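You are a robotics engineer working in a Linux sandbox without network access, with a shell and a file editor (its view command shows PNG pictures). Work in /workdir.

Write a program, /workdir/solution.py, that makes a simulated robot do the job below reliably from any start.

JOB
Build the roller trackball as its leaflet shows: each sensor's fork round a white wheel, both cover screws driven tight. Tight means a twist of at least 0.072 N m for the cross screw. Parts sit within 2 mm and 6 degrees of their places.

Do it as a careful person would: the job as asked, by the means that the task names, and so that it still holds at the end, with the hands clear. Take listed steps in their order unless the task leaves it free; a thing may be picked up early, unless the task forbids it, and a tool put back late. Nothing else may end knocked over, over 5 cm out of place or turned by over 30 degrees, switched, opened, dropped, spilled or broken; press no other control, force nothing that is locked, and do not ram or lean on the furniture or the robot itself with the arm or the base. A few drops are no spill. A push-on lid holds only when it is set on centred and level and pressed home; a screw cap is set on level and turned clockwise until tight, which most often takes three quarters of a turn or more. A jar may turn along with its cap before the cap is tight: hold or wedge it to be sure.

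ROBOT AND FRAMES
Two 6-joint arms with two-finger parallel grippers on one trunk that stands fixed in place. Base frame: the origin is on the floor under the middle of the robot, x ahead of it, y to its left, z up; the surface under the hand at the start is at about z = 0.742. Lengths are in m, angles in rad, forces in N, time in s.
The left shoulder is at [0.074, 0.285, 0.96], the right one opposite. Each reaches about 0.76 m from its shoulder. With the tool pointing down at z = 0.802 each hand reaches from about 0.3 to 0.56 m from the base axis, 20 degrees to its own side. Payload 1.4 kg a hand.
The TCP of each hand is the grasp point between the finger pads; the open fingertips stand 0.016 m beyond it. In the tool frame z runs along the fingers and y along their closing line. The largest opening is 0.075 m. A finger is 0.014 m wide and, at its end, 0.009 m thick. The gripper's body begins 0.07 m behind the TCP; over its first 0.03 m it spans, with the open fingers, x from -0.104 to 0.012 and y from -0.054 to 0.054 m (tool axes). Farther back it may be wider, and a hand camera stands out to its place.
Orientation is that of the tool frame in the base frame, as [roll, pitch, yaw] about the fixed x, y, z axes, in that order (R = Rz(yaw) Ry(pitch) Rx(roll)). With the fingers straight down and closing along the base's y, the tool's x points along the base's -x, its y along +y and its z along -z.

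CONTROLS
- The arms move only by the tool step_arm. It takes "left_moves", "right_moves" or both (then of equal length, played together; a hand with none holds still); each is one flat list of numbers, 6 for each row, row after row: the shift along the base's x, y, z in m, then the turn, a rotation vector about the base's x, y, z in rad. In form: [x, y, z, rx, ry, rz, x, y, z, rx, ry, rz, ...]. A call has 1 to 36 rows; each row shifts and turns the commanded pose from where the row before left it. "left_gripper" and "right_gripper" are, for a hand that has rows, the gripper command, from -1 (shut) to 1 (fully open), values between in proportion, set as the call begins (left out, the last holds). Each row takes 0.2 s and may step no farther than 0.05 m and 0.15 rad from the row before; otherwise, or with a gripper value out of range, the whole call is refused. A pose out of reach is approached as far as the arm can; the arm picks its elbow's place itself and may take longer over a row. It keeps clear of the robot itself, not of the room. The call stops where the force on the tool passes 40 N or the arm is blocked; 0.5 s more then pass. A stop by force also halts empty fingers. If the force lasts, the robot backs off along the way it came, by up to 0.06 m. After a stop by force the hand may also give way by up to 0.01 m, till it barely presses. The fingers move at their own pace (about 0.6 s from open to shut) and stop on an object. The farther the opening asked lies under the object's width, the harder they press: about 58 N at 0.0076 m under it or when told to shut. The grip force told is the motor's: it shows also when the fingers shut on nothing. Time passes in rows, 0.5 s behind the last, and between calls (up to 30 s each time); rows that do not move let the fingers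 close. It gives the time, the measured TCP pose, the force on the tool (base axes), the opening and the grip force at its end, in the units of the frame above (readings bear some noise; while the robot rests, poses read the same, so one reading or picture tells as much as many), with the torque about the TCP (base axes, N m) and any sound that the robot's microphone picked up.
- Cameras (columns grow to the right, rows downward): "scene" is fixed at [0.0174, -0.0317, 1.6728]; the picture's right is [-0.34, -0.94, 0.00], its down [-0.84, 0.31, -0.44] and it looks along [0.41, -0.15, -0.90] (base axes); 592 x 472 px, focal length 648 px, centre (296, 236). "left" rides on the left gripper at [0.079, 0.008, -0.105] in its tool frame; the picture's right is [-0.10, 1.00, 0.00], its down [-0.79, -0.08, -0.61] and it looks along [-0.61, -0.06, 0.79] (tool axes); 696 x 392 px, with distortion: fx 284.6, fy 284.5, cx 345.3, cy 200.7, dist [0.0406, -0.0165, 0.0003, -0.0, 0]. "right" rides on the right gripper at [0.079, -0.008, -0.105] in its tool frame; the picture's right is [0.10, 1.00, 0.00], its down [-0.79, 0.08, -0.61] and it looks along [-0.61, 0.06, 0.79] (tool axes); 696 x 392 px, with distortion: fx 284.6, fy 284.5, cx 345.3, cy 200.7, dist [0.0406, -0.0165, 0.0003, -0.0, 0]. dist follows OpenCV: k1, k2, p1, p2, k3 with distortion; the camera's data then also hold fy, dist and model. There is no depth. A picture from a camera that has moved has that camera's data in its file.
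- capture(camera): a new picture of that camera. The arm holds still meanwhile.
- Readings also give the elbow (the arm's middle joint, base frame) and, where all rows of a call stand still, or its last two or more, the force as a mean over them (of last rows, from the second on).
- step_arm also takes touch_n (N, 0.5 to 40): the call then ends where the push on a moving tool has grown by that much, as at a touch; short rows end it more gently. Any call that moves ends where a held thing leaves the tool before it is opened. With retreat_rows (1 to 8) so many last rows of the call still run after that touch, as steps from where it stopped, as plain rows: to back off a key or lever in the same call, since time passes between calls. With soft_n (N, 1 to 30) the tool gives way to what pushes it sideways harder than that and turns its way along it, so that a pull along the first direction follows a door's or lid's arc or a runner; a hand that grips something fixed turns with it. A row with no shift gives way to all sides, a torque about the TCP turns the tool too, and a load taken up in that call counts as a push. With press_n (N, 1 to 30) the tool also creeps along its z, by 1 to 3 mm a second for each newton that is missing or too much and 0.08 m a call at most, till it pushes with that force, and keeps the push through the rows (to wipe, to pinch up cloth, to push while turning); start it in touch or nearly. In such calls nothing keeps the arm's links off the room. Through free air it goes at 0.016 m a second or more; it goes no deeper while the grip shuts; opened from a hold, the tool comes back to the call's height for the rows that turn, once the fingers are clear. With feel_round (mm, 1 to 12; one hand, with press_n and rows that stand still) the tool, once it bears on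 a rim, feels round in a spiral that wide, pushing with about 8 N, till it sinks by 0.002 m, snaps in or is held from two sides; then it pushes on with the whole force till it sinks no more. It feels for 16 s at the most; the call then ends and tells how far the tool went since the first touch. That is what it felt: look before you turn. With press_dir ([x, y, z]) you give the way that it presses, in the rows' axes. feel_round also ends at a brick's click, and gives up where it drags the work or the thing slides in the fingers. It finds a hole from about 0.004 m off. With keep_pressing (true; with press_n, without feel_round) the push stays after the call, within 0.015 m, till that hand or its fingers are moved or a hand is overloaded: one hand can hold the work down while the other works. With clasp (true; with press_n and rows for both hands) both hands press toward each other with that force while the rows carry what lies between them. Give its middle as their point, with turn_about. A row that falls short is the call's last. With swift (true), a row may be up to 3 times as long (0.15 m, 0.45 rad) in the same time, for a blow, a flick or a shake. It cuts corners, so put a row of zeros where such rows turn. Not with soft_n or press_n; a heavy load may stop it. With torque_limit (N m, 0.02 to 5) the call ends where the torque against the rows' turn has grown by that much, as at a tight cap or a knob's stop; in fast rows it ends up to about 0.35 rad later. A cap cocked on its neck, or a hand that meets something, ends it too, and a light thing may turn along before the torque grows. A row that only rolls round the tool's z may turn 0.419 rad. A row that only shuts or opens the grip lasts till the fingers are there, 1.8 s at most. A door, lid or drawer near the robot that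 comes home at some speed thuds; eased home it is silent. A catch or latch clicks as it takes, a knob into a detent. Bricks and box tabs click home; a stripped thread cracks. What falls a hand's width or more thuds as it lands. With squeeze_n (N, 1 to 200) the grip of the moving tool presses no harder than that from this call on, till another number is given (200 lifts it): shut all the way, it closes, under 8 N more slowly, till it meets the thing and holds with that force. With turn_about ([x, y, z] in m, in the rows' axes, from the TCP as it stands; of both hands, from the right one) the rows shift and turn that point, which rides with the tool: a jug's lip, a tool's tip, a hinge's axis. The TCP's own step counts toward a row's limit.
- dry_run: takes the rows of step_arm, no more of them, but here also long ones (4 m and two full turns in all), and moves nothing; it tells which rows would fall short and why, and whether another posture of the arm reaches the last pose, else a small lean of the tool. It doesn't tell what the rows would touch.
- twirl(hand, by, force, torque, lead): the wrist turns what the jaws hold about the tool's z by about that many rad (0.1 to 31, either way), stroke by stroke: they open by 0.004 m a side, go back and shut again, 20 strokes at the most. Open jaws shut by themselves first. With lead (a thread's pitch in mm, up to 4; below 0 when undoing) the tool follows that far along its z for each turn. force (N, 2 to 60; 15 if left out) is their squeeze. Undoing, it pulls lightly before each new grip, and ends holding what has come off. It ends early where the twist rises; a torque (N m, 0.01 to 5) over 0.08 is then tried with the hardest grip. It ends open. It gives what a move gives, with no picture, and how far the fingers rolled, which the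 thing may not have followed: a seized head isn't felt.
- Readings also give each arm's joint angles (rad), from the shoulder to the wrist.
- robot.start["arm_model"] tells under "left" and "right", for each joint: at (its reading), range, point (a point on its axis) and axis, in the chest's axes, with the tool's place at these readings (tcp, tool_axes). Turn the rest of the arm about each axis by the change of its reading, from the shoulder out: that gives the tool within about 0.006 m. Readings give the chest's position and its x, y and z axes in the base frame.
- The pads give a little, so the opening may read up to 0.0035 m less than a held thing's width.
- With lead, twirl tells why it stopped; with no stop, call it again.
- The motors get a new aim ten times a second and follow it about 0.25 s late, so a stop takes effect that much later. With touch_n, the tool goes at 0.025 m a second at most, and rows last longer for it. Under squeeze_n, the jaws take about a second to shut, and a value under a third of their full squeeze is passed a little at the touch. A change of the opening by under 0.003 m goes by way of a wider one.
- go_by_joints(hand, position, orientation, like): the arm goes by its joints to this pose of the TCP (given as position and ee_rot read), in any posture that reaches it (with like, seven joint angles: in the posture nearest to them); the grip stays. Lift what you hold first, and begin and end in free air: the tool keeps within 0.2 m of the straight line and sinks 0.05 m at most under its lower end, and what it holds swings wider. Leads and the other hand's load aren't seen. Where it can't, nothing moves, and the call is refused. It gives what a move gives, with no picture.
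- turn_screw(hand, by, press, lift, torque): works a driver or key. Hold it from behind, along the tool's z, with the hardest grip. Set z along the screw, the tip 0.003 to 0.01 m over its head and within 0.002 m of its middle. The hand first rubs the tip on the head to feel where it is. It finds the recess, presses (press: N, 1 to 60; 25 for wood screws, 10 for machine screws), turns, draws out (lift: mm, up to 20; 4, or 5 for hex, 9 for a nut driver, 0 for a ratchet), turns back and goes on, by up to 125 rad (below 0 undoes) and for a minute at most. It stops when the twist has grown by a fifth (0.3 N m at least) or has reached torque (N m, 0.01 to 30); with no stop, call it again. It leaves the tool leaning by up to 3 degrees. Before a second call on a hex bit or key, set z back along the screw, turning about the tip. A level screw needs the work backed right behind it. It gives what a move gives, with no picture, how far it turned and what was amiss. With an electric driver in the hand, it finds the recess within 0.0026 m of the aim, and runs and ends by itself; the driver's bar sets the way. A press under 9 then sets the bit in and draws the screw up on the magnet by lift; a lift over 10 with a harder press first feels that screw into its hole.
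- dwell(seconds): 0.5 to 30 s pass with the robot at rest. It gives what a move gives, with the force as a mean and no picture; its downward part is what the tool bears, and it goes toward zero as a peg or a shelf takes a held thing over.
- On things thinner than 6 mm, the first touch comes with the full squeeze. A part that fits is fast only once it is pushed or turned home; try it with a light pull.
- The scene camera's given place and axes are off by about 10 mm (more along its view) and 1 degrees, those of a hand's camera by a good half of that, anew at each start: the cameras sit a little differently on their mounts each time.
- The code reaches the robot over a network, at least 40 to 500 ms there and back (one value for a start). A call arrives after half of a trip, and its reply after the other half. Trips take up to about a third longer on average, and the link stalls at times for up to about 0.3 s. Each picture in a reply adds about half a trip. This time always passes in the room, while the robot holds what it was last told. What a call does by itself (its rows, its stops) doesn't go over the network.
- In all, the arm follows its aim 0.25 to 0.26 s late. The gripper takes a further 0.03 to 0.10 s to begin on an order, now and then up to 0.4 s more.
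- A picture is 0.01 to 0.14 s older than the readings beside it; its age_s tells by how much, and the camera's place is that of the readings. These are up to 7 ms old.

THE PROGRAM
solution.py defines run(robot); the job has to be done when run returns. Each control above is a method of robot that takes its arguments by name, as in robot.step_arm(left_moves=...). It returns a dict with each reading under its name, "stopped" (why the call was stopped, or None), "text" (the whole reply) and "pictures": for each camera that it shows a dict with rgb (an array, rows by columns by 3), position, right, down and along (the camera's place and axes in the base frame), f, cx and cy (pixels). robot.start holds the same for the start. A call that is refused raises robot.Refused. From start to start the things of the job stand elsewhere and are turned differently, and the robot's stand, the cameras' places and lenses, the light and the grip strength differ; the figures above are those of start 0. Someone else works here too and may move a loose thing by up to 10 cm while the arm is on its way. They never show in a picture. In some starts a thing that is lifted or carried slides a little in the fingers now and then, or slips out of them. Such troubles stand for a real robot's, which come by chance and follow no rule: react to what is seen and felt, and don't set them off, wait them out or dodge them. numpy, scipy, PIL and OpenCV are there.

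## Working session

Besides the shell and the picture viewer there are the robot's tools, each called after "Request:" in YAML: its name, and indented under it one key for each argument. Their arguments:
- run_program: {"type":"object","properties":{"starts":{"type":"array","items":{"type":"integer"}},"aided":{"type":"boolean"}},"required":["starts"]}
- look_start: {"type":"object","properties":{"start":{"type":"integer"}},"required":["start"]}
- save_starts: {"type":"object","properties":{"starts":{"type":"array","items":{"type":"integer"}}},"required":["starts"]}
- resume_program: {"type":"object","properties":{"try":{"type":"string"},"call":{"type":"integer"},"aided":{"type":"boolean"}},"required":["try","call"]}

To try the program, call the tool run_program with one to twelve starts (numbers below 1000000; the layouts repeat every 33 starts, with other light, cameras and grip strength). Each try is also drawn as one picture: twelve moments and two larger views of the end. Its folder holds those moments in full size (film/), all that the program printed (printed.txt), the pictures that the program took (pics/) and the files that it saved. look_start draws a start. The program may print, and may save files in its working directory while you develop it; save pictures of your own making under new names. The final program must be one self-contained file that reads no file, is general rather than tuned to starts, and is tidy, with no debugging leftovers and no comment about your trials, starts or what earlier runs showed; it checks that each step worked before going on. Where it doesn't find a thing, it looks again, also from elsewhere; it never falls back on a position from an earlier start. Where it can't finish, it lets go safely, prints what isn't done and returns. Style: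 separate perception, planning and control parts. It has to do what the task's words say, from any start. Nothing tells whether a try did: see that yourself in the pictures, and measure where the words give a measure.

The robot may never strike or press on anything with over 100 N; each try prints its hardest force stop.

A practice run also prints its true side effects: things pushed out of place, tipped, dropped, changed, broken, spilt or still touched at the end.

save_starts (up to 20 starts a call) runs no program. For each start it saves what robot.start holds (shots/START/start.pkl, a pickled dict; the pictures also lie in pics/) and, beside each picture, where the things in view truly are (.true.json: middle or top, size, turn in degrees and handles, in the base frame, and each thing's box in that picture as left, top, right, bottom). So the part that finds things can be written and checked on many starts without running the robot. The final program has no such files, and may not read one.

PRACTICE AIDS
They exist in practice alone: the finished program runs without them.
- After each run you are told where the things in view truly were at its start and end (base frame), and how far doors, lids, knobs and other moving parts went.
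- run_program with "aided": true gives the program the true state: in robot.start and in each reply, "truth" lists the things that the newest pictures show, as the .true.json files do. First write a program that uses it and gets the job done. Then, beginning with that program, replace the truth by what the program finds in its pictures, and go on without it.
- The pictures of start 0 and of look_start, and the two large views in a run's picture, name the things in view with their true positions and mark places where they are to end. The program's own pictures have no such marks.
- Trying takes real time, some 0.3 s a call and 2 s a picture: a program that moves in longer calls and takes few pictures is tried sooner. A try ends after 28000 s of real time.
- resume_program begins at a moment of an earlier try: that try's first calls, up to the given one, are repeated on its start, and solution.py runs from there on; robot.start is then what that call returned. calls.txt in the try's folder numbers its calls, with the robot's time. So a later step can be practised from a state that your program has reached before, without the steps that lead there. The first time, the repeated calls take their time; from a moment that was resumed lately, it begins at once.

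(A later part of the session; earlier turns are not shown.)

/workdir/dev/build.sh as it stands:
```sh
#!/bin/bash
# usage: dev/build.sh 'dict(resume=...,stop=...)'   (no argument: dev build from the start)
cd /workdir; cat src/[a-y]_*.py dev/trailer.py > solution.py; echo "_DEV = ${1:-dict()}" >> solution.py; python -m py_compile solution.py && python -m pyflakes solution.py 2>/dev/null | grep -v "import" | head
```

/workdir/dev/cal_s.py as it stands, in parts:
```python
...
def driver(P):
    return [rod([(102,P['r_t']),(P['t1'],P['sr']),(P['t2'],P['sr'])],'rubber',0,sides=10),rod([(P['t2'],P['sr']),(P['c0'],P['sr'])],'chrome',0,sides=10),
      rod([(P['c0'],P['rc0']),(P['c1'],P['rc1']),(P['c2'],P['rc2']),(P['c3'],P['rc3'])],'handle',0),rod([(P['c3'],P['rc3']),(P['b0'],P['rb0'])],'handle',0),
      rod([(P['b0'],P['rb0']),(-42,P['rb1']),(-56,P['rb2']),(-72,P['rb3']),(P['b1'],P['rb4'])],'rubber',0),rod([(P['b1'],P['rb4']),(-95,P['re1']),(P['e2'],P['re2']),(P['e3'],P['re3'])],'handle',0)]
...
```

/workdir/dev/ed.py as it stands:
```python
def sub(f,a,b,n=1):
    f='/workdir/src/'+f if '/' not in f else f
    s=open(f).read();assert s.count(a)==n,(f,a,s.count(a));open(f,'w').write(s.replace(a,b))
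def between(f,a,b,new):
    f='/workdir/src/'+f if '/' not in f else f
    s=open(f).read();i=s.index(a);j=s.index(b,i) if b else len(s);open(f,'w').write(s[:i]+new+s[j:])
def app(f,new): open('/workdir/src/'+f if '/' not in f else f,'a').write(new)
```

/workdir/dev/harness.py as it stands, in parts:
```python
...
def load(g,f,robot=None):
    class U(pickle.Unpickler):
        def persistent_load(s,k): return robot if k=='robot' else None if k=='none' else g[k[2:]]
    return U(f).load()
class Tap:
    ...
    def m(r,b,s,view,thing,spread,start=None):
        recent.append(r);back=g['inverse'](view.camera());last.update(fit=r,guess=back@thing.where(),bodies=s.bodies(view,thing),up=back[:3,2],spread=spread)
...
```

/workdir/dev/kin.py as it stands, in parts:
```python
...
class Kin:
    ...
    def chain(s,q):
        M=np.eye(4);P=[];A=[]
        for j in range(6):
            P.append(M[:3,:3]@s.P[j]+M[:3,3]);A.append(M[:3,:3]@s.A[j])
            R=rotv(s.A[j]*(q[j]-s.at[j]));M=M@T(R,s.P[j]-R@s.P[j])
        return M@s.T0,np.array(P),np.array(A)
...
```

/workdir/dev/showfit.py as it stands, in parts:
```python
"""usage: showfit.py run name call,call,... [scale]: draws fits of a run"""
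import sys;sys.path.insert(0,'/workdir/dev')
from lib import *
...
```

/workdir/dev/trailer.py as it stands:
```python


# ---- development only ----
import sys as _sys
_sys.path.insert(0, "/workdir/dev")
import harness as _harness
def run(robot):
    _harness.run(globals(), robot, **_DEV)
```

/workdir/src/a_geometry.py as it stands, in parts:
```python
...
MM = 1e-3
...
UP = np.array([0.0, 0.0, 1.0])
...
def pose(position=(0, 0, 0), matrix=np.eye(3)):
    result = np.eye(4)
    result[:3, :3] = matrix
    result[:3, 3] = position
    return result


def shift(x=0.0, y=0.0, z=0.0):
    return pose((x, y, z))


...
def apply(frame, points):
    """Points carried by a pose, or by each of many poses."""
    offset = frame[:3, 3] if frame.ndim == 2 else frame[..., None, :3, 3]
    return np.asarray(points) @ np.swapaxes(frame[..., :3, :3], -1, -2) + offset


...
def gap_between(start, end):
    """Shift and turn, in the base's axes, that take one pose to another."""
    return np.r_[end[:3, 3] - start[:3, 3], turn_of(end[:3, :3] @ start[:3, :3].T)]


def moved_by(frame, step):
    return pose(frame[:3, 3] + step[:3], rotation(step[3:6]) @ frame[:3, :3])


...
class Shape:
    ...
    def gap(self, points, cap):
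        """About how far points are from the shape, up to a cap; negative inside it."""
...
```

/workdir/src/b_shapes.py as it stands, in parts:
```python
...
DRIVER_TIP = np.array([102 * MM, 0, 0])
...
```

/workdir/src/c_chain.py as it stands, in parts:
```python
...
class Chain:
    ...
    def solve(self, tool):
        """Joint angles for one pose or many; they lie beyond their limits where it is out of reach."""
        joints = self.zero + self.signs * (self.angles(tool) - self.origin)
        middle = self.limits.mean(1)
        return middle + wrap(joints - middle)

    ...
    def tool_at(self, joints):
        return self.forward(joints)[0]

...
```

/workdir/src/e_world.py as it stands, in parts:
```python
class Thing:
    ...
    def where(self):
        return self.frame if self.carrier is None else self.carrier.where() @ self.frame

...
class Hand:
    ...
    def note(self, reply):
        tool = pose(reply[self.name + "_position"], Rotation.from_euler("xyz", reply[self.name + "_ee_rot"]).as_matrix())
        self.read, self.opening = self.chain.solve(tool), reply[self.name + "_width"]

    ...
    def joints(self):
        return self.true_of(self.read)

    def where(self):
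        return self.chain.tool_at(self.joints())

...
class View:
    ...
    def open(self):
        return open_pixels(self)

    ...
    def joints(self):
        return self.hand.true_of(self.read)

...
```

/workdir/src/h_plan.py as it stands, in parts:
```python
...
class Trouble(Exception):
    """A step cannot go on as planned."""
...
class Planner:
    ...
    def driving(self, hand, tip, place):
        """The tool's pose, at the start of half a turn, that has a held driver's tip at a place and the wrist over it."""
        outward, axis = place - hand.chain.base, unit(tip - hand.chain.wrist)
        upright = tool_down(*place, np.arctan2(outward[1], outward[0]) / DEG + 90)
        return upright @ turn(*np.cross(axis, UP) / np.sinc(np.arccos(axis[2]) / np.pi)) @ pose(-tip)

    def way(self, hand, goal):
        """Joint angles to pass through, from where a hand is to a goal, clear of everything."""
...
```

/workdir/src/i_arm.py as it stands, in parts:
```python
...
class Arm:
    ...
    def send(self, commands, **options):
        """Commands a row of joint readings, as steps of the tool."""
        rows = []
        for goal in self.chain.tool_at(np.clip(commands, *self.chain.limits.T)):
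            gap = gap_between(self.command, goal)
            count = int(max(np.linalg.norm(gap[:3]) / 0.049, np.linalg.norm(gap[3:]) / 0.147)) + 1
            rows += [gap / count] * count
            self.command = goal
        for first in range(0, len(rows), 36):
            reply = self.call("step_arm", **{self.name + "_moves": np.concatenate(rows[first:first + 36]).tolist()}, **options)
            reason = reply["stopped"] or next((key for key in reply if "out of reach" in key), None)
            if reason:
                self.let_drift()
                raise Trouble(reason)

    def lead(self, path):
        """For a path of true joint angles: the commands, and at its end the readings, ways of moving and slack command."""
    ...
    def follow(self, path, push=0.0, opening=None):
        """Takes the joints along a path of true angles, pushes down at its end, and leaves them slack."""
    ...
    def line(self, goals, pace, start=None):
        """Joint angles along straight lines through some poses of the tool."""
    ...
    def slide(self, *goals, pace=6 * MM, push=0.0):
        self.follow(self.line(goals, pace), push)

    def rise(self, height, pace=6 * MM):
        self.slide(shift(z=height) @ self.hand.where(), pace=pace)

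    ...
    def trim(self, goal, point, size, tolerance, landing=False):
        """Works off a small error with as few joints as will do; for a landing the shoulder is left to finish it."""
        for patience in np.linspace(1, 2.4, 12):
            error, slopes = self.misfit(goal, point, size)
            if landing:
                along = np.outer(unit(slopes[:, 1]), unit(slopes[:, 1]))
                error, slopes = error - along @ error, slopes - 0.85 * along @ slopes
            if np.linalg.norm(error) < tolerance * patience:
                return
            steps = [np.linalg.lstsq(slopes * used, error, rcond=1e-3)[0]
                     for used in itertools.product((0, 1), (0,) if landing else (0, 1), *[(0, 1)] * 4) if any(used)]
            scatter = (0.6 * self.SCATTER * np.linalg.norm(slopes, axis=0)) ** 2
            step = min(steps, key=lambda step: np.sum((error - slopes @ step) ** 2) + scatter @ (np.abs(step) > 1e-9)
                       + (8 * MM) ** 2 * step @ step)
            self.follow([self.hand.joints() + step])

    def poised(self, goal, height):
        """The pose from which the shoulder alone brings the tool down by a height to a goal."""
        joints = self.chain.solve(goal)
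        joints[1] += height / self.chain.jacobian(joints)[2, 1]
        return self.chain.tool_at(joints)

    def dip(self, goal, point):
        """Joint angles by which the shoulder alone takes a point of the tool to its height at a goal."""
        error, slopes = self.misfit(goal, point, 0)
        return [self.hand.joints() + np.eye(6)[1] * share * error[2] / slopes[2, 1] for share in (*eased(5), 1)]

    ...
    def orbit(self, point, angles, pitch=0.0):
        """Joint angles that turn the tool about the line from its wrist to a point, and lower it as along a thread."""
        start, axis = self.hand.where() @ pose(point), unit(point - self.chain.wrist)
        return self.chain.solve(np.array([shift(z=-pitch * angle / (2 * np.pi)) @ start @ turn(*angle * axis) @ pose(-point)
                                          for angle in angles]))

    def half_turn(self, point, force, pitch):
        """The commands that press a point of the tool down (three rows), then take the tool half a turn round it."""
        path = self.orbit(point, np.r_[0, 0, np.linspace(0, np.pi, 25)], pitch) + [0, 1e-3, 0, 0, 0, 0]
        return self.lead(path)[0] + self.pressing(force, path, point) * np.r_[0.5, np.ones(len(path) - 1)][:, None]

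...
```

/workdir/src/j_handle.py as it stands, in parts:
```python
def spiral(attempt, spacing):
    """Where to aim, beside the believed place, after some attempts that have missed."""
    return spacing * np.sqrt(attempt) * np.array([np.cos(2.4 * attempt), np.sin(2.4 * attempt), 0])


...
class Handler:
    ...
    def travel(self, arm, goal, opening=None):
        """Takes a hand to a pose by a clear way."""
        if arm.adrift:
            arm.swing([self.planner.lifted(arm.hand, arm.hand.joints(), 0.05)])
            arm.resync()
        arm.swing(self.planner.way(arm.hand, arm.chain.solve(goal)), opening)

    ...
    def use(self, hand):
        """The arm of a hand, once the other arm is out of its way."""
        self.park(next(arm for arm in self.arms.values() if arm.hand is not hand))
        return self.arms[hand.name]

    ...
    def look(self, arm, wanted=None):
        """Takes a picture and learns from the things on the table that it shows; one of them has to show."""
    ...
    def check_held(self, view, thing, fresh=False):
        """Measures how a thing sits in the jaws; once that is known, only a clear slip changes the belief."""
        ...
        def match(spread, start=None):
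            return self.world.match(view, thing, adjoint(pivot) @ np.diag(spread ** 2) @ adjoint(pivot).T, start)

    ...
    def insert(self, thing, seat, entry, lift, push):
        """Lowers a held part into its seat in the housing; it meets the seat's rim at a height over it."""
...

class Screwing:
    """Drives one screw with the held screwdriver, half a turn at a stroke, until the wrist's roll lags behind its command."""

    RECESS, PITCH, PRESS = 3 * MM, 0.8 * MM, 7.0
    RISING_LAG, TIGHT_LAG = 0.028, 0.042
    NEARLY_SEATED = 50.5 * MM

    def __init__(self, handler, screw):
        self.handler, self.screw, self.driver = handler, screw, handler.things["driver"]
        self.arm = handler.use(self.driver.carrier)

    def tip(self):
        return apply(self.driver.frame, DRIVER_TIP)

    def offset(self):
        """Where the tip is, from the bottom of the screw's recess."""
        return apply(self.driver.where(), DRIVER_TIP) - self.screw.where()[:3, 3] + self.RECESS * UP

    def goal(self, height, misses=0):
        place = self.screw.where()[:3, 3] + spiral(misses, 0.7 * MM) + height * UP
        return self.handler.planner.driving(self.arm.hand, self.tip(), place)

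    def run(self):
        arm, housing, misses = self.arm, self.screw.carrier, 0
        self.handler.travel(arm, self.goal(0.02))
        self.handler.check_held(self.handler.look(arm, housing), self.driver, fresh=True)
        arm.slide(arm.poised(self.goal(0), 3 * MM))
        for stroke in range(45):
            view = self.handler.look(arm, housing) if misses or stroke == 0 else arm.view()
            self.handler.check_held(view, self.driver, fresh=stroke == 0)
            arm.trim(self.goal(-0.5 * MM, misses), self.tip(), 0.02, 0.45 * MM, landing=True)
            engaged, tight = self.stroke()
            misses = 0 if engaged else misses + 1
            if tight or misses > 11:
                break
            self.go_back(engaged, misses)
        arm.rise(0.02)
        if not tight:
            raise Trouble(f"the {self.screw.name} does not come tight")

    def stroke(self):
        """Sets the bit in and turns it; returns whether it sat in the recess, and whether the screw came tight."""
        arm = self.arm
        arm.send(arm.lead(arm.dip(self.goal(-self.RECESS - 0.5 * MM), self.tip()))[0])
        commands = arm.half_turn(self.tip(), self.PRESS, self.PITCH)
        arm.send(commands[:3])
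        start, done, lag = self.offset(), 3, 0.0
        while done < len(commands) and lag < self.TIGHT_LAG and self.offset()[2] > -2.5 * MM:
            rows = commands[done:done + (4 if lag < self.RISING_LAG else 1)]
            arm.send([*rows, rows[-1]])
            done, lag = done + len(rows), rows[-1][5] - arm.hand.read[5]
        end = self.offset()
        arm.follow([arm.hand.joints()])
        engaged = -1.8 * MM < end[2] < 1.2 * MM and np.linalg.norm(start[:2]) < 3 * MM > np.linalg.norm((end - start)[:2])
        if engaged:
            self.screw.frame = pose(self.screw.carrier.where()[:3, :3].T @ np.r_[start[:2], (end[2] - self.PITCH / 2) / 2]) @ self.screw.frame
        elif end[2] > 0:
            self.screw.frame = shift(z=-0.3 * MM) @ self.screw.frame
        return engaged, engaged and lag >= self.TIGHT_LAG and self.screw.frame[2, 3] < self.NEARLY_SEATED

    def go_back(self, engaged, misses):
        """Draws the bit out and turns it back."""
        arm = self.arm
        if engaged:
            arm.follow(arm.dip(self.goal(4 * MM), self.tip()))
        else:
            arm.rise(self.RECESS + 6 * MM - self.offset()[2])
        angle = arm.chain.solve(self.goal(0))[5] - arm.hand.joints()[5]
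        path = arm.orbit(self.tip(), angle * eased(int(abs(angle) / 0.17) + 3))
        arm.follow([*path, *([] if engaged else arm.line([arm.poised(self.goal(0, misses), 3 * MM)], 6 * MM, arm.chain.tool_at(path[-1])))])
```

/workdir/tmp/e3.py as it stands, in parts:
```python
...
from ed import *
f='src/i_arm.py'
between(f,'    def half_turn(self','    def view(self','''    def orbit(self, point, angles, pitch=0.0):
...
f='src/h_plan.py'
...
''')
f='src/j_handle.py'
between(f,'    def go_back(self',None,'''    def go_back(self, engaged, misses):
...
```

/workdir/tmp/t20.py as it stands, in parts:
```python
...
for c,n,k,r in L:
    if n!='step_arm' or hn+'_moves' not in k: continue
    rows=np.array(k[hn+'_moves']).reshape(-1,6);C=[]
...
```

```bash
cd /workdir && cat > tmp/t34.py <<'EOF'
import sys;sys.path.insert(0,'/workdir/dev')
from showfit import *
S,L=pickle.load(open(f'/workdir/runs/034_start4/log.pkl','rb'))
job=harness.load(globals(),open('runs/034_start4/ck_8_94.pkl','rb'));arm=job.arms['right'];ch=arm.chain
np.set_printoptions(precision=1,suppress=True,linewidth=200)
import re
free={int(m.group(1)) for l in open('runs/034_start4/trace.txt') if (m:=re.match(r'\s+#(\d+) r move',l))}
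def trial(name,f):
    cmd=arm.command;ex=cmd;out=[[] for _ in range(6)];prev=None
    for c,n,k,r in L:
        if n!='step_arm' or 'right_moves' not in k: continue
        C=[];E=[]
        for row in np.array(k['right_moves']).reshape(-1,6): cmd=moved_by(cmd,f(row));ex=moved_by(ex,row);C.append(cmd);E.append(ex)
        arm.hand.note(r);q=arm.hand.read
        if c>123 and c in free and len(C)>2:
            lag=(ch.solve(C[-2])-q)*1e3;way=(ch.solve(E[-2])-ch.solve(E[-1]))*1e3
            for j in range(6):
                if abs(way[j])>5 and abs(q[j]-prev[j])>3e-3: out[j].append((c,np.sign(way[j]),lag[j]))
        prev=q
    s=''
    for j in range(6):
        a=np.array(out[j]);A=np.c_[np.ones(len(a)),a[:,1],(a[:,0]-123)/340];x=np.linalg.lstsq(A,a[:,2],rcond=None)[0]
        x0=np.linalg.lstsq(A[:,:2],a[:,2],rcond=None)[0]
        s+=f' | n{len(a)} c{x[0]:.1f} b{x[1]:.1f} drift {x[2]:.1f} sd {np.std(a[:,2]-A[:,:2]@x0):.1f}'
    print(name,s)
for ds in (9,5,4):
  for dr in (9,4,3): trial((ds,dr),lambda r:np.r_[r[:3].round(ds),r[3:].round(dr)])
for d in (2,3,4): trial(('norm',d),lambda r:(r/np.repeat([.05,.15],3)).round(d)*np.repeat([.05,.15],3))
EOF
OMP_NUM_THREADS=1 python tmp/t34.py
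```

```text
(9, 9)  | n7 c-0.6 b9.4 drift -6.9 sd 2.1 | n6 c-9.4 b23.6 drift 6.9 sd 3.4 | n19 c-1.2 b21.7 drift 18.0 sd 9.9 | n40 c-1.9 b16.9 drift -28.4 sd 9.4 | n46 c1.1 b13.6 drift -2.9 sd 1.6 | n70 c-2.6 b13.1 drift -3.7 sd 3.1
(9, 4)  | n7 c-0.6 b9.3 drift -7.4 sd 2.2 | n6 c-9.2 b24.0 drift 7.8 sd 3.2 | n19 c-1.7 b21.6 drift 18.6 sd 9.9 | n40 c-1.6 b16.9 drift -28.6 sd 9.3 | n46 c0.7 b13.6 drift -3.0 sd 1.6 | n70 c-1.9 b13.1 drift -4.8 sd 3.3
(9, 3)  | n7 c1.6 b9.5 drift -11.0 sd 3.3 | n6 c-10.5 b24.6 drift 18.4 sd 4.2 | n19 c-5.4 b17.3 drift 23.5 sd 10.1 | n40 c-1.2 b15.2 drift -28.0 sd 9.2 | n46 c7.8 b14.0 drift -10.4 sd 4.6 | n70 c3.1 b12.9 drift 17.7 sd 6.4
(5, 9)  | n7 c-0.6 b9.4 drift -6.4 sd 2.0 | n6 c-9.1 b23.6 drift 8.4 sd 3.5 | n19 c-2.0 b22.0 drift 18.2 sd 10.1 | n40 c-1.5 b17.0 drift -29.2 sd 9.6 | n46 c1.1 b13.6 drift -2.9 sd 1.6 | n70 c-2.7 b13.1 drift -3.2 sd 3.1
(5, 4)  | n7 c-0.6 b9.3 drift -6.9 sd 2.1 | n6 c-8.9 b24.0 drift 9.3 sd 3.4 | n19 c-2.5 b21.8 drift 18.8 sd 10.0 | n40 c-1.2 b17.0 drift -29.4 sd 9.6 | n46 c0.7 b13.6 drift -3.0 sd 1.6 | n70 c-2.0 b13.1 drift -4.4 sd 3.2
(5, 3)  | n7 c1.6 b9.5 drift -10.5 sd 3.2 | n6 c-10.2 b24.6 drift 19.9 sd 4.4 | n19 c-6.2 b17.5 drift 23.7 sd 10.3 | n40 c-0.8 b15.3 drift -28.8 sd 9.4 | n46 c7.8 b14.0 drift -10.4 sd 4.6 | n70 c3.0 b12.9 drift 18.1 sd 6.6
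(4, 9)  | n7 c0.2 b9.6 drift 0.5 sd 1.0 | n6 c-11.3 b23.0 drift -10.6 sd 3.6 | n19 c1.5 b20.3 drift -1.9 sd 6.8 | n40 c-4.9 b17.2 drift 7.5 sd 5.3 | n46 c1.1 b13.6 drift -2.6 sd 1.6 | n70 c-1.2 b13.1 drift 2.0 sd 3.0
(4, 4)  | n7 c0.3 b9.6 drift 0.0 sd 0.9 | n6 c-11.2 b23.4 drift -9.7 sd 3.3 | n19 c1.0 b20.2 drift -1.3 sd 6.5 | n40 c-4.5 b17.2 drift 7.3 sd 5.1 | n46 c0.7 b13.6 drift -2.7 sd 1.6 | n70 c-0.5 b13.1 drift 0.8 sd 3.0
(4, 3)  | n7 c2.5 b9.7 drift -3.6 sd 1.8 | n6 c-12.4 b24.0 drift 1.0 sd 3.1 | n19 c-2.7 b15.8 drift 3.6 sd 6.7 | n40 c-4.2 b15.5 drift 8.1 sd 5.6 | n46 c7.8 b14.0 drift -10.1 sd 4.5 | n70 c4.5 b12.9 drift 23.3 sd 7.9
('norm', 2)  | n7 c-3.6 b8.5 drift -28.3 sd 7.9 | n6 c-10.2 b29.1 drift 50.8 sd 11.2 | n19 c56.9 b12.5 drift -381.4 sd 119.6 | n40 c-41.6 b4.2 drift 259.1 sd 70.4 | n46 c-2.0 b13.4 drift -23.0 sd 8.2 | n70 c-14.7 b14.4 drift -60.4 sd 18.9
('norm', 3)  | n7 c-0.3 b9.3 drift -3.2 sd 1.3 | n6 c-9.9 b23.5 drift 0.2 sd 3.8 | n19 c0.1 b21.2 drift 32.5 sd 13.1 | n40 c-3.1 b17.1 drift -37.2 sd 11.5 | n46 c0.4 b13.6 drift -3.1 sd 1.8 | n70 c-2.2 b13.1 drift 0.4 sd 3.0
('norm', 4)  | n7 c-0.6 b9.4 drift -7.3 sd 2.2 | n6 c-9.4 b23.6 drift 7.1 sd 3.4 | n19 c-1.2 b21.7 drift 17.2 sd 9.8 | n40 c-1.8 b16.8 drift -28.1 sd 9.3 | n46 c1.1 b13.6 drift -3.2 sd 1.7 | n70 c-2.6 b13.1 drift -4.3 sd 3.2
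```

```bash
cd /workdir && cat > tmp/e4.py <<'EOF'
import sys;sys.path.insert(0,'dev')
from ed import *
f='src/i_arm.py'
sub(f,'''        """Commands a row of joint readings, as steps of the tool."""''','''        """Commands a row of joint readings, as steps of the tool; the robot takes these to four decimals."""''')
sub(f,'''            count = int(max(np.linalg.norm(gap[:3]) / 0.049, np.linalg.norm(gap[3:]) / 0.147)) + 1
            rows += [gap / count] * count
            self.command = goal
''','''            for left in range(int(max(np.linalg.norm(gap[:3]) / 0.049, np.linalg.norm(gap[3:]) / 0.147)) + 1, 0, -1):
                rows.append((gap_between(self.command, goal) / left).round(4))
                self.command = moved_by(self.command, rows[-1])
''')
sub(f,'slopes - 0.85 * along @ slopes','slopes - 0.75 * along @ slopes')
f='src/j_handle.py'
between(f,'class Screwing:',None,'''class Screwing:
    """Drives one screw with the held screwdriver, half a turn at a stroke, until the wrist's roll lags behind its command."""

    RECESS, PITCH, PRESS = 2.8 * MM, 0.8 * MM, 7.0
    RISING_LAG, TIGHT_LAG = 0.028, 0.042
    SEATED = 48.1 * MM

    def __init__(self, handler, screw):
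        self.handler, self.screw, self.driver = handler, screw, handler.things["driver"]
        self.arm = handler.use(self.driver.carrier)
        self.misses = 0

    def tip(self):
        return apply(self.driver.frame, DRIVER_TIP)

    def offset(self):
        """Where the tip is, from the bottom of the screw's recess."""
        return apply(self.driver.where(), DRIVER_TIP) - self.screw.where()[:3, 3] + self.RECESS * UP

    def goal(self, height):
        """The tool's pose at the start of a stroke, with the tip at a height over the screw's head."""
        place = self.screw.where()[:3, 3] + spiral(self.misses, 0.7 * MM) + height * UP
        return self.handler.planner.driving(self.arm.hand, self.tip(), place)

    def run(self):
        arm, housing = self.arm, self.screw.carrier
        self.handler.travel(arm, self.goal(0.02))
        self.handler.check_held(self.handler.look(arm, housing), self.driver, fresh=True)
        arm.slide(arm.poised(self.goal(0), 4 * MM))
        for stroke in range(40):
            view = self.handler.look(arm, housing) if self.misses or stroke == 0 else arm.view()
            self.handler.check_held(view, self.driver, fresh=stroke == 0)
            arm.trim(self.goal(-0.5 * MM), self.tip(), 0.02, 0.6 * MM, landing=True)
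            tight = self.stroke()
            if tight or self.misses > 11:
                break
            self.go_back()
        arm.rise(0.02)
        if not tight:
            raise Trouble(f"the {self.screw.name} does not come tight")

    def stroke(self):
        """Sets the bit in, turns it and learns where the recess is; returns whether the screw came tight."""
        arm, screw = self.arm, self.screw
        arm.send(arm.lead(arm.dip(self.goal(-self.RECESS - 0.5 * MM), self.tip()))[0])
        commands = arm.half_turn(self.tip(), self.PRESS, self.PITCH)
        arm.send(commands[:3])
        start, done, lag = self.offset(), 3, 0.0
        while done < len(commands) and lag < self.TIGHT_LAG and self.on_head():
            rows = commands[done:done + (4 if lag < self.RISING_LAG else 1)]
            arm.send([*rows, rows[-1]])
            done, lag = done + len(rows), rows[-1][5] - arm.hand.read[5]
        depth, engaged = self.offset()[2], self.on_head() and self.offset()[2] < 1.2 * MM
        if self.on_head():
            sunk = (depth - self.RECESS * (not engaged) - self.PITCH / 2) / 2
            screw.frame = shift(z=max(sunk, self.SEATED - 1.5 * MM - screw.frame[2, 3])) @ screw.frame
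        if engaged and start[2] < 1.5 * MM:
            screw.frame, self.misses = pose(0.6 * (start * [1, 1, 0]) @ screw.carrier.where()[:3, :3]) @ screw.frame, 0
        self.misses += not engaged
        arm.follow([arm.hand.joints()])
        return engaged and lag >= self.TIGHT_LAG and screw.frame[2, 3] < self.SEATED + 2 * MM

    def on_head(self):
        return self.offset()[2] > -2.2 * MM and np.linalg.norm(self.offset()[:2]) < 4.8 * MM

    def go_back(self):
        """Draws the bit out and turns it back."""
        arm = self.arm
        if self.misses:
            arm.rise(self.RECESS + 6 * MM - self.offset()[2])
        else:
            arm.follow(arm.dip(self.goal(4 * MM), self.tip()))
        angle = arm.chain.solve(self.goal(0))[5] - arm.hand.joints()[5]
        path = list(arm.orbit(self.tip(), np.linspace(0, angle, int(abs(angle) / 0.14) + 2)))
        if self.misses:
            path += arm.line([arm.poised(self.goal(0), 4 * MM)], 6 * MM, arm.chain.tool_at(path[-1]))
        arm.follow(path)
''')
EOF
python tmp/e4.py; dev/build.sh 'dict(resume="/workdir/runs/027_start4/ck_8_94.pkl")'
```

```text
(no output)
```

Request:
resume_program:
  try: "027_start4"
  call: 94
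  aided: true

```text
start 4: the program ran to its end; ended at 1096 s after 435 calls; force stops 0; side effects: none; picture: runs/035_start4/film.png
truly, at the start (base frame, m): trackball housing middle [0.375, -0.088, 0.762], turned 4.0 degrees; encoder roller middle [0.512, 0.114, 0.76], turned -86.0 degrees; encoder roller middle [0.515, 0.063, 0.76], turned -86.0 degrees; brass idler roller middle [0.513, 0.012, 0.76], turned -86.0 degrees; optical fork sensor middle [0.269, -0.303, 0.756], turned 30.0 degrees; optical fork sensor middle [0.515, -0.226, 0.756], turned 1.0 degrees; red ball middle [0.554, -0.054, 0.775], turned 94.0 degrees; trackball cover middle [0.381, -0.235, 0.757], turned -92.0 degrees; cross screw middle [0.488, -0.037, 0.758], turned 94.0 degrees; cross screw middle [0.491, -0.078, 0.758], turned 94.0 degrees; red plug middle [0.303, 0.181, 0.748], turned -90.0 degrees; green plug middle [0.258, 0.181, 0.748], turned -90.0 degrees; blue plug middle [0.348, 0.181, 0.748], turned -90.0 degrees; white trackball middle [0.311, -0.368, 0.76], turned 123.0 degrees; yellow plug middle [0.393, 0.181, 0.748], turned -90.0 degrees; yellow parts tray middle [0.311, -0.368, 0.75], turned 123.0 degrees
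truly, at the end (base frame, m): trackball housing middle [0.375, -0.088, 0.762], turned 2.0 degrees; encoder roller middle [0.512, 0.114, 0.76], turned -86.0 degrees; encoder roller middle [0.515, 0.063, 0.76], turned -86.0 degrees; brass idler roller middle [0.513, 0.012, 0.76], turned -86.0 degrees; optical fork sensor middle [0.269, -0.303, 0.756], turned 30.0 degrees; optical fork sensor middle [0.515, -0.226, 0.756], turned 1.0 degrees; red ball middle [0.554, -0.054, 0.775], turned 94.0 degrees; trackball cover middle [0.375, -0.088, 0.779], turned 2.0 degrees; cross screw middle [0.417, -0.128, 0.78], turned -34.0 degrees; cross screw middle [0.332, -0.049, 0.78], turned 162.0 degrees; white trackball middle [0.311, -0.368, 0.76], turned 123.0 degrees; yellow parts tray middle [0.311, -0.368, 0.75], turned 123.0 degrees; green plug middle [0.258, 0.181, 0.748], turned -90.0 degrees; red plug middle [0.303, 0.181, 0.748], turned -90.0 degrees; blue plug middle [0.348, 0.181, 0.748], turned -90.0 degrees; yellow plug middle [0.393, 0.181, 0.748], turned -90.0 degrees
reached the end: 529 calls, 44 pictures, t 1096, real 1166
```

```bash
cd /workdir && grep -E "STROKE|==|jaws|release|take" runs/035_start4/trace.txt | sed 's/np\.//g' | cut -c1-420; tail -32 runs/035_start4/trace.txt | cut -c1-150
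```

```text
== 8 drive the screws tight (call 94, t 0, real 0)
  take driver left tool z [-0.06, -0.01, -1.0] x [-0.98, -0.21, 0.06]
  #101 jaws 0 -> 25.8 51.1N
  #115 jaws 0 -> 28.6 50.6N
  #116 jaws 0.0425 -> 42.5 0.0N
  #136 STROKE False aimed [2.5 0.4 7.9] -1[-0.3 -1.2 0.9] 0[-0.6 -1.3 0.2] 18[ 0.7 -0.7 1.3] 21[ 0.9 -1.3 0.4] 24[ 1.9 -1.8 0.3] 21[ 1.7 -1.9 -0.6] 20[ 1.5 -2.6 -0.7] 22[ 0.8 -3. -0.8] -7[ 1.9 -1.8 1. ] head [ 40.7 -41.8  52.4] open 28.6 [(0.784, -146.0), (0.785, -174.0)]
  #150 STROKE False aimed [ 3.7  1.3 11.7] -3[ 0.2 -0.1 1.9] -6[-0.8 0.5 -0.4] 23[ 0.9 -0.1 0.6] 25[ 1.6 -0.4 0.3] 20[ 1.9 -0.2 0.5] 19[ 2.2 -1.4 -0.5] 25[ 1.7 -1.7 -0.5] 20[ 0.8 -2.5 -0.7] -8[ 2. -1.6 1. ] head [ 40.2 -41.5  51.9] open 28.6 [(0.784, 36.0), (0.785, -174.0)]
  #167 STROKE False aimed [2.3 0.5 7.3] -2[ 0.2 -0.4 0.4] -3[ 0.3 -0.4 -0.2] 21[ 2. -0.2 0.4] 23[ 2.8 -0.4 0.5] 24[ 3.3 -1.4 0.4] 26[ 2.6 -1.8 -0.4] 22[ 2.5 -2.5 -0.6] 18[ 1.4 -2.9 -0.7] -7[ 1.9 -1.9 1.3] head [ 40.4 -41.7  51.3] open 28.6 [(0.784, -144.0), (0.785, -174.0)]
  #180 STROKE False aimed [2.7 1.4 8.3] -2[0.4 0.1 0.7] -3[ 0.1 0.3 -0.1] 23[1.8 0.3 0.6] 18[2.5 0. 0.6] 21[ 3.1 -0.8 0.6] 24[ 2.8 -1.9 -0.3] 23[ 2.7 -2.9 -0.3] 22[ 1.3 -3.7 -0.5] -6[ 2.1 -2.9 1.2] head [ 40.4 -41.6  50.9] open 28.6 [(0.783, 38.0), (0.785, -174.0)]
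  #193 STROKE False aimed [2.3 0.8 7. ] -1[ 1. -0.3 2.2] -1[ 0.3 0.1 -0. ] 23[1.9 0.3 0.8] 24[ 3. -0.7 0.8] 18[ 3.2 -0.8 0.8] 22[ 2.7 -1.9 0.1] 23[ 2.3 -2.8 -0.1] 21[ 1.1 -3.4 -0.2] -8[ 1.4 -3.1 1.2] head [ 40.6 -41.5  50.6] open 28.6 [(0.783, -142.0), (0.785, -174.0)]
  #206 STROKE False aimed [2.5 1.4 9.7] -3[-0.5 0.4 0.6] -2[-1.1 0.6 -0.5] 22[0.3 0.2 0.4] 22[ 1.2 -0.1 0.3] 19[ 2.1 -0.5 0.6] 21[ 1.9 -0.8 -0.3] 22[ 1.9 -2. -0.5] 17[ 0.8 -2.4 -0.6] -8[ 2.5 -2.2 1.2] head [ 40.  -41.1  50. ] open 28.6 [(0.782, 38.0), (0.785, -174.0)]
  #223 STROKE False aimed [1.4 1.1 6.8] -1[ 0.3 -0.1 1.8] -4[-0.  0.5 -0.2] 23[ 1.8 -0.2 0.8] 22[ 2.5 -0.2 0.8] 19[ 3.1 -0.3 0.7] 26[ 3.1 -1.4 -0.1] 21[ 2.5 -2.2 -0.2] 20[ 1.4 -3. -0.3] -7[ 2.4 -2.7 0.8] head [ 40.  -40.8  49.7] open 28.6 [(0.782, -141.0), (0.785, -174.0)]
  #238 STROKE False aimed [1.7 1.6 7.1] 3[-0.5 0.8 2.2] -2[-0.1 -0.7 0. ] 24[ 1.5 -0.4 0.9] 24[ 2.4 -0.1 0.8] 24[ 3.3 -1.2 0.7] 25[ 3.2 -2. -0.2] 18[ 2.7 -2.7 -0.4] 24[ 1.5 -3.3 -0.5] -7[ 2.6 -2.7 1. ] head [ 39.9 -41.2  49.3] open 28.6 [(0.782, 39.0), (0.785, -174.0)]
  #251 STROKE False aimed [2.  1.3 7.2] 2[0.3 0. 1.6] -2[ 0.1 -0. -0.2] 19[1.9 0. 0.7] 19[ 2.9 -0.1 0.6] 26[ 3.6 -1.2 0.6] 26[ 3.2 -2.1 -0.1] 17[ 2.9 -2.4 -0.2] 21[ 1.7 -3.2 -0.3] -6[ 2.3 -2.5 1.1] head [ 40.  -41.2  48.9] open 28.6 [(0.781, -141.0), (0.785, -174.0)]
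  #270 STROKE False aimed [1.6 1.4 6.6] 1[ 0.5 -0.  1.3] -5[-0.1 0.1 -0.1] 18[2.2 0.2 0.6] 18[2.7 0.1 0.5] 20[ 3.4 -0.5 0.6] 26[ 3.5 -1.4 -0.5] 25[ 3.2 -2.9 -0.5] 22[ 2. -3.3 -0.7] -5[ 2.4 -3.2 1.3] head [ 39.9 -41.1  48.4] open 28.6 [(0.781, 39.0), (0.785, -174.0)]
  #285 STROKE False aimed [2.6 1.6 9.1] -1[0.7 0.1 0.7] -3[ 0.7 -0.1 -0.1] 19[2. 0.1 0.8] 20[ 3. -0.3 0.7] 20[ 3.8 -0.6 0.7] 23[ 3.9 -2.2 -0.2] 19[ 3.1 -2.6 -0.2] 26[ 2.1 -3.7 -0.3] -7[ 1.8 -2.9 1.4] head [ 40.3 -41.2  48. ] open 28.6 [(0.78, -141.0), (0.785, -174.0)]
  #302 STROKE False aimed [1.7 1.2 6.9] -1[0.2 0.4 0.9] -3[-0.1 0.5 -0.3] 18[2. 0.5 0.7] 24[2.6 0.6 0.8] 26[ 3.5 -0.8 0.7] 28[ 3.3 -2.3 -0.2] 28[ 2.9 -2.9 -0.3] 23[ 2.6 -3. -0.3] 26[ 1.6 -4.4 -0.3] -5[ 2.5 -4.2 1.1] head [ 40.3 -40.9  47.7] open 28.6 [(0.78, 39.0), (0.785, -174.0)]
  #314 STROKE True aimed [2.8 1.5 9. ] -1[-0.3 -0.3 1.8] -6[ 0.2 -0.1 -0.3] 16[ 1.9 -0.1 0.9] 34[ 2.9 -0.6 0.9] 42[ 3.1 -0.9 0.9] 45[ 3.5 -0.9 1. ] -3[ 3.7 -0.1 1. ] head [ 40.4 -41.   47.9] open 28.6 [(0.78, -33.0), (0.785, -174.0)]
  #331 STROKE False aimed [1.2 2.  6.6] -2[-0.7 0.3 1. ] -1[ 0. -0.9 -0.4] 24[ 0.9 -0.9 0.7] 22[ 1.6 -0.8 -0.2] 20[ 1.9 -1.4 -0.3] 25[ 1.6 -2.2 -1.1] 22[ 1.2 -2.6 -1.1] 25[ 0.3 -3.2 -1.2] -6[ 1.2 -2.7 0.6] head [-41.1  40.5  52.2] open 28.6 [(0.784, 51.0)]
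  #344 STROKE False aimed [1.9 1.1 6.9] -4[ 0.4 -0.5 -0. ] -3[ 0.1 -0.6 -0.6] 16[ 1. -0.3 0.1] 20[ 1.8 -0.5 0.1] 23[ 2.1 -0.9 -0.1] 21[ 2.1 -1.9 -0.8] 27[ 1.9 -2.4 -1. ] 23[ 0.7 -3.1 -1. ] -4[ 1. -2.6 1. ] head [-41.   40.1  51.5] open 28.6 [(0.784, -125.0)]
  #357 STROKE False aimed [0.9 1.3 5.6] -2[0.2 0.4 1.4] -3[-0.6 0.2 -0.3] 22[1. 0.3 0.5] 20[ 2. -0.1 0.6] 23[ 2.3 -0.7 0.5] 23[ 1.8 -1.3 -0.3] 22[ 1.6 -1.9 -0.4] 25[ 0.5 -2.7 -0.6] -9[ 1. -2.2 0.8] head [-41.4  40.3  51. ] open 28.6 [(0.784, 56.0)]
  #370 STROKE False aimed [2.5 1.5 8.8] -4[ 0.2 -0.4 1.9] -4[-0.4 0.6 -0.3] 21[1.5 0.2 0.5] 21[ 2.3 -0.  0.6] 25[ 2.9 -0.6 0.4] 25[ 2.6 -1.5 -0.2] 24[ 1.9 -2.3 -0.3] 21[ 1. -2.9 -0.7] -10[ 1.8 -2.5 1.1] head [-41.6  40.7  50.4] open 28.6 [(0.783, -124.0)]
  #383 STROKE False aimed [1.8 1.6 6.8] -1[ 0.5 -0.1 1.2] -3[ 0.3 -0.2 -0. ] 20[ 1.8 -0.2 0.6] 21[ 2.2 -0.4 0.5] 22[ 3.2 -0.9 0.5] 25[ 2.7 -1.8 0. ] 21[ 2.1 -2.5 -0. ] 23[ 1.7 -3.2 -0.2] -9[ 1.5 -2.1 1. ] head [-41.4  40.5  50.2] open 28.6 [(0.783, 56.0)]
  #396 STROKE False aimed [2.6 1.7 8.6] -2[0.1 0. 0.4] -4[ 0.5 -0.2 -0.1] 22[2. 0.1 0.4] 21[ 2.8 -0.2 0.5] 24[ 2.9 -0.5 0.4] 23[ 2.9 -1.8 -0.2] 25[ 2.5 -2.8 -0.2] 27[ 1.7 -3.5 -0.5] -8[ 1.8 -2.7 1.1] head [-41.2  40.4  49.7] open 28.6 [(0.782, -124.0)]
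  #409 STROKE False aimed [2.6 1.7 8.3] -2[ 0.7 -0.2 2.3] -3[ 0.1 0.1 -0.1] 20[1.3 0.4 0.7] 23[2.2 0.1 0.6] 24[ 2.8 -0.3 0.5] 25[ 2.5 -1.4 -0.2] 24[ 2.2 -2.6 -0.3] 19[ 0.9 -3.6 -0.3] -7[ 1.9 -3.  1. ] head [-41.1  40.4  49.4] open 28.6 [(0.782, 55.0)]
  #424 STROKE False aimed [2.5 1.6 8.8] -3[-1.  0.7 0.5] -6[-0.6 0.9 -0.3] 22[1. 0.5 0.6] 18[1.7 0.5 0.6] 20[ 2.5 -0.1 0.4] 19[ 2.1 -0.6 -0.3] 21[ 1.9 -1.9 -0.2] 22[ 1.2 -3.1 -0.5] -8[ 2.3 -3.3 1. ] head [-41.4  41.   48.9] open 28.6 [(0.782, -124.0)]
  #439 STROKE False aimed [2.  0.9 7.4] -2[-0.1 0.3 0.9] -5[-0.5 -0. -0.2] 13[1.2 0.4 0.6] 19[ 2.3 -0.1 0.5] 25[ 2.8 -0.6 0.3] 22[ 3.1 -1.7 -0.2] 24[ 2.6 -2.7 -0.2] 22[ 1.6 -4.2 -0.3] -6[ 2.2 -3.4 0.9] head [-41.7  41.   48.5] open 28.6 [(0.781, 56.0)]
  #453 STROKE False aimed [1.7 1.3 8.1] -6[-0.3 0.5 1.6] -2[-0.3 -0.1 -0.1] 21[2. 0.4 0.4] 18[2.9 0.3 0.4] 20[ 3.7 -0.5 0.4] 22[ 3.2 -1.6 -0. ] 26[ 2.9 -2.6 -0.2] 25[ 1.9 -3.7 -0.4] -11[ 2.3 -3.2 1. ] head [-41.9  41.   48.2] open 28.6 [(0.781, -124.0)]
  #467 STROKE False aimed [2.5 2.2 8. ] -2[-0.5 0.4 1.7] -5[-0.5 0.7 -0.1] 17[2. 0.7 0.5] 19[3.1 0.3 0.3] 24[ 3.7 -0.1 0.3] 23[ 3.4 -1.8 -0.2] 24[ 3.4 -2.9 -0.4] 20[ 2.1 -3.8 -0.4] -10[ 2.9 -4.2 0.9] head [-42.2  41.4  47.8] open 28.6 [(0.78, 55.0)]
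  #481 STROKE False aimed [1.8 2.2 9. ] -3[0.1 0.3 1.9] -5[-0.2 0.4 -0.2] 19[2.4 0.3 0.6] 22[3.6 0.1 0.3] 25[ 4.2 -0.9 0.2] 24[ 4.4 -1.8 -0.4] 27[ 3.8 -3.4 -0.5] -9[ 4.2 -2.9 0.7] head [-42.2  41.4  47.8] open 28.6 [(0.78, -95.0)]
  #494 STROKE False aimed [1.3 2.5 7. ] -4[0.4 0.1 0.7] -1[-0.1 -0.  0. ] 19[2.4 0. 0.9] 23[ 3.9 -0.4 -0.2] 24[ 4.6 -0.9 -0.2] 27[ 4.3 -2.6 -0.7] -6[ 4.9 -2.2 0.4] head [-42.2  41.4  47.8] open 28.6 [(0.78, -162.0)]
  #506 STROKE True aimed [2.2 0.2 7.7] -4[ 0.3 -0.9 2.5] -3[-0.4 0.2 0.3] 20[2.3 0.4 0.1] 32[ 3.5 0. -0.3] 34[ 3.9 -0.2 -0.2] 42[ 4.1 -0.4 -0.2] -7[4.1 0.4 0.7] head [-42.4  41.6  47.5] open 28.6 [(0.78, 163.0)]
== 9 put the screwdriver back (call 507, t 1040, real 1102)
  #517 jaws 0 -> 25.3 51.3N
  #518 jaws 0.052000000000000005 -> 51.7 0.0N
  #526 jaws 0.0425 -> 42.6 0.0N
== 10 take the hands clear (call 528, t 1090, real 1162)
  #497 held driver 0.43 n149 | 0.44 n153
  #498 r move1 err [0.5 -0.4 0.0 -0.0 -0.2 -0.0] at [331.4 -52.5 945.9]
  #499 r move1 err [-0.0 -0.1 0.2 -0.2 -0.1 -0.2] at [330.9 -52.3 946.1]
  #506 r move1 err [-0.3 0.6 0.6 0.1 -0.0 -0.1] at [332.  -51.4 938.7]
  #506 STROKE True aimed [2.2 0.2 7.7] -4[ 0.3 -0.9 2.5] -3[-0.4 0.2 0.3] 20[2.3 0.4 0.1] 32[ 3.5 0. -0.3] 34[ 3.9 -0.2 -0.2] 42[ 4.1 -0.4 -0.2] -7[4.
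  #507 r move5 err [2.0 -0.6 0.8 -0.2 -0.3 -0.2] at [334.  -51.9 959.5]
== 9 put the screwdriver back (call 507, t 1040, real 1102)
  #508 r move27 err [-1.0 0.2 2.9 0.5 -0.5 0.6] at [374.9  32.2 923. ]
  #509 held driver 0.50 n166 | 0.50 n166
  #510 l move22 err [-0.7 2.2 -2.9 0.3 0.4 0.3] at [382.2  92.2 966.5]
  #511 obs driver ok 0.74 n228 [-0.2 2.3 1.1 -0.2 -1.9 0.6]
  #512 l move8 err [-0.2 0.4 1.1 0.1 0.1 -0.1] at [383.9  72.8 942.8]
  #513 obs driver ok 0.71 n214 [0.0 0.4 0.2 -0.1 0.1 -0.0]
  #514 l move8 err [0.1 0.3 0.8 -0.2 -0.0 0.1] at [387.6  60.  919.1]
  #515 obs driver ok 0.63 n146 [-1.0 0.0 1.0 -0.1 0.2 -0.0]
  #516 l move1 err [0.4 0.5 -0.1 0.1 0.0 0.1] at [387.6  60.  918.8]
  #517 jaws 0 -> 25.3 51.3N
  #518 jaws 0.052000000000000005 -> 51.7 0.0N
  #519 r move18 err [0.2 0.2 0.3 0.3 -0.3 0.4] at [310.1 -35.6 956.8]
  #520 r move26 err [0.1 0.8 0.0 0.2 0.2 -0.0] at [ 250.1 -449.2  980. ]
  #521 held driver 0.59 n149 | 0.66 n161 -> [0.3 -0.2 -0.5 -0.1 -0.1 0.1]
  #522 l move10 err [-0.1 -0.3 0.8 0.0 -0.2 0.1] at [313.5  27.9 798.9]
  #523 obs housing FAIL 0.41 n319 [-0.6 0.2 -0.3 -0.1 -0.0 -0.3]
  #523 held driver 0.66 n170 | 0.67 n173
  #524 l move7 err [0.1 0.6 0.1 -0.2 -0.1 -0.3] at [313.7  28.8 767.2]
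  #525 l move5 push err [2.3 -1.6 -0.4 -0.1 -0.5 0.2] at [315.9  26.6 761.6]
  #526 jaws 0.0425 -> 42.6 0.0N
  #527 l move9 err [0.4 -0.2 -0.1 -0.1 -0.1 -0.0] at [315.9  26.5 796.8]
  #528 obs housing FAIL 0.42 n299 [-1.6 -0.2 -0.2 -0.1 0.1 -0.3]
  #528 obs driver ok 0.68 n227 [-0.8 0.1 -2.9 0.2 -0.6 -0.2]
== 10 take the hands clear (call 528, t 1090, real 1162)
  #529 l move19 err [0.1 -0.3 0.1 -0.1 -0.1 -0.1] at [250.1 419.7 980.1]
```

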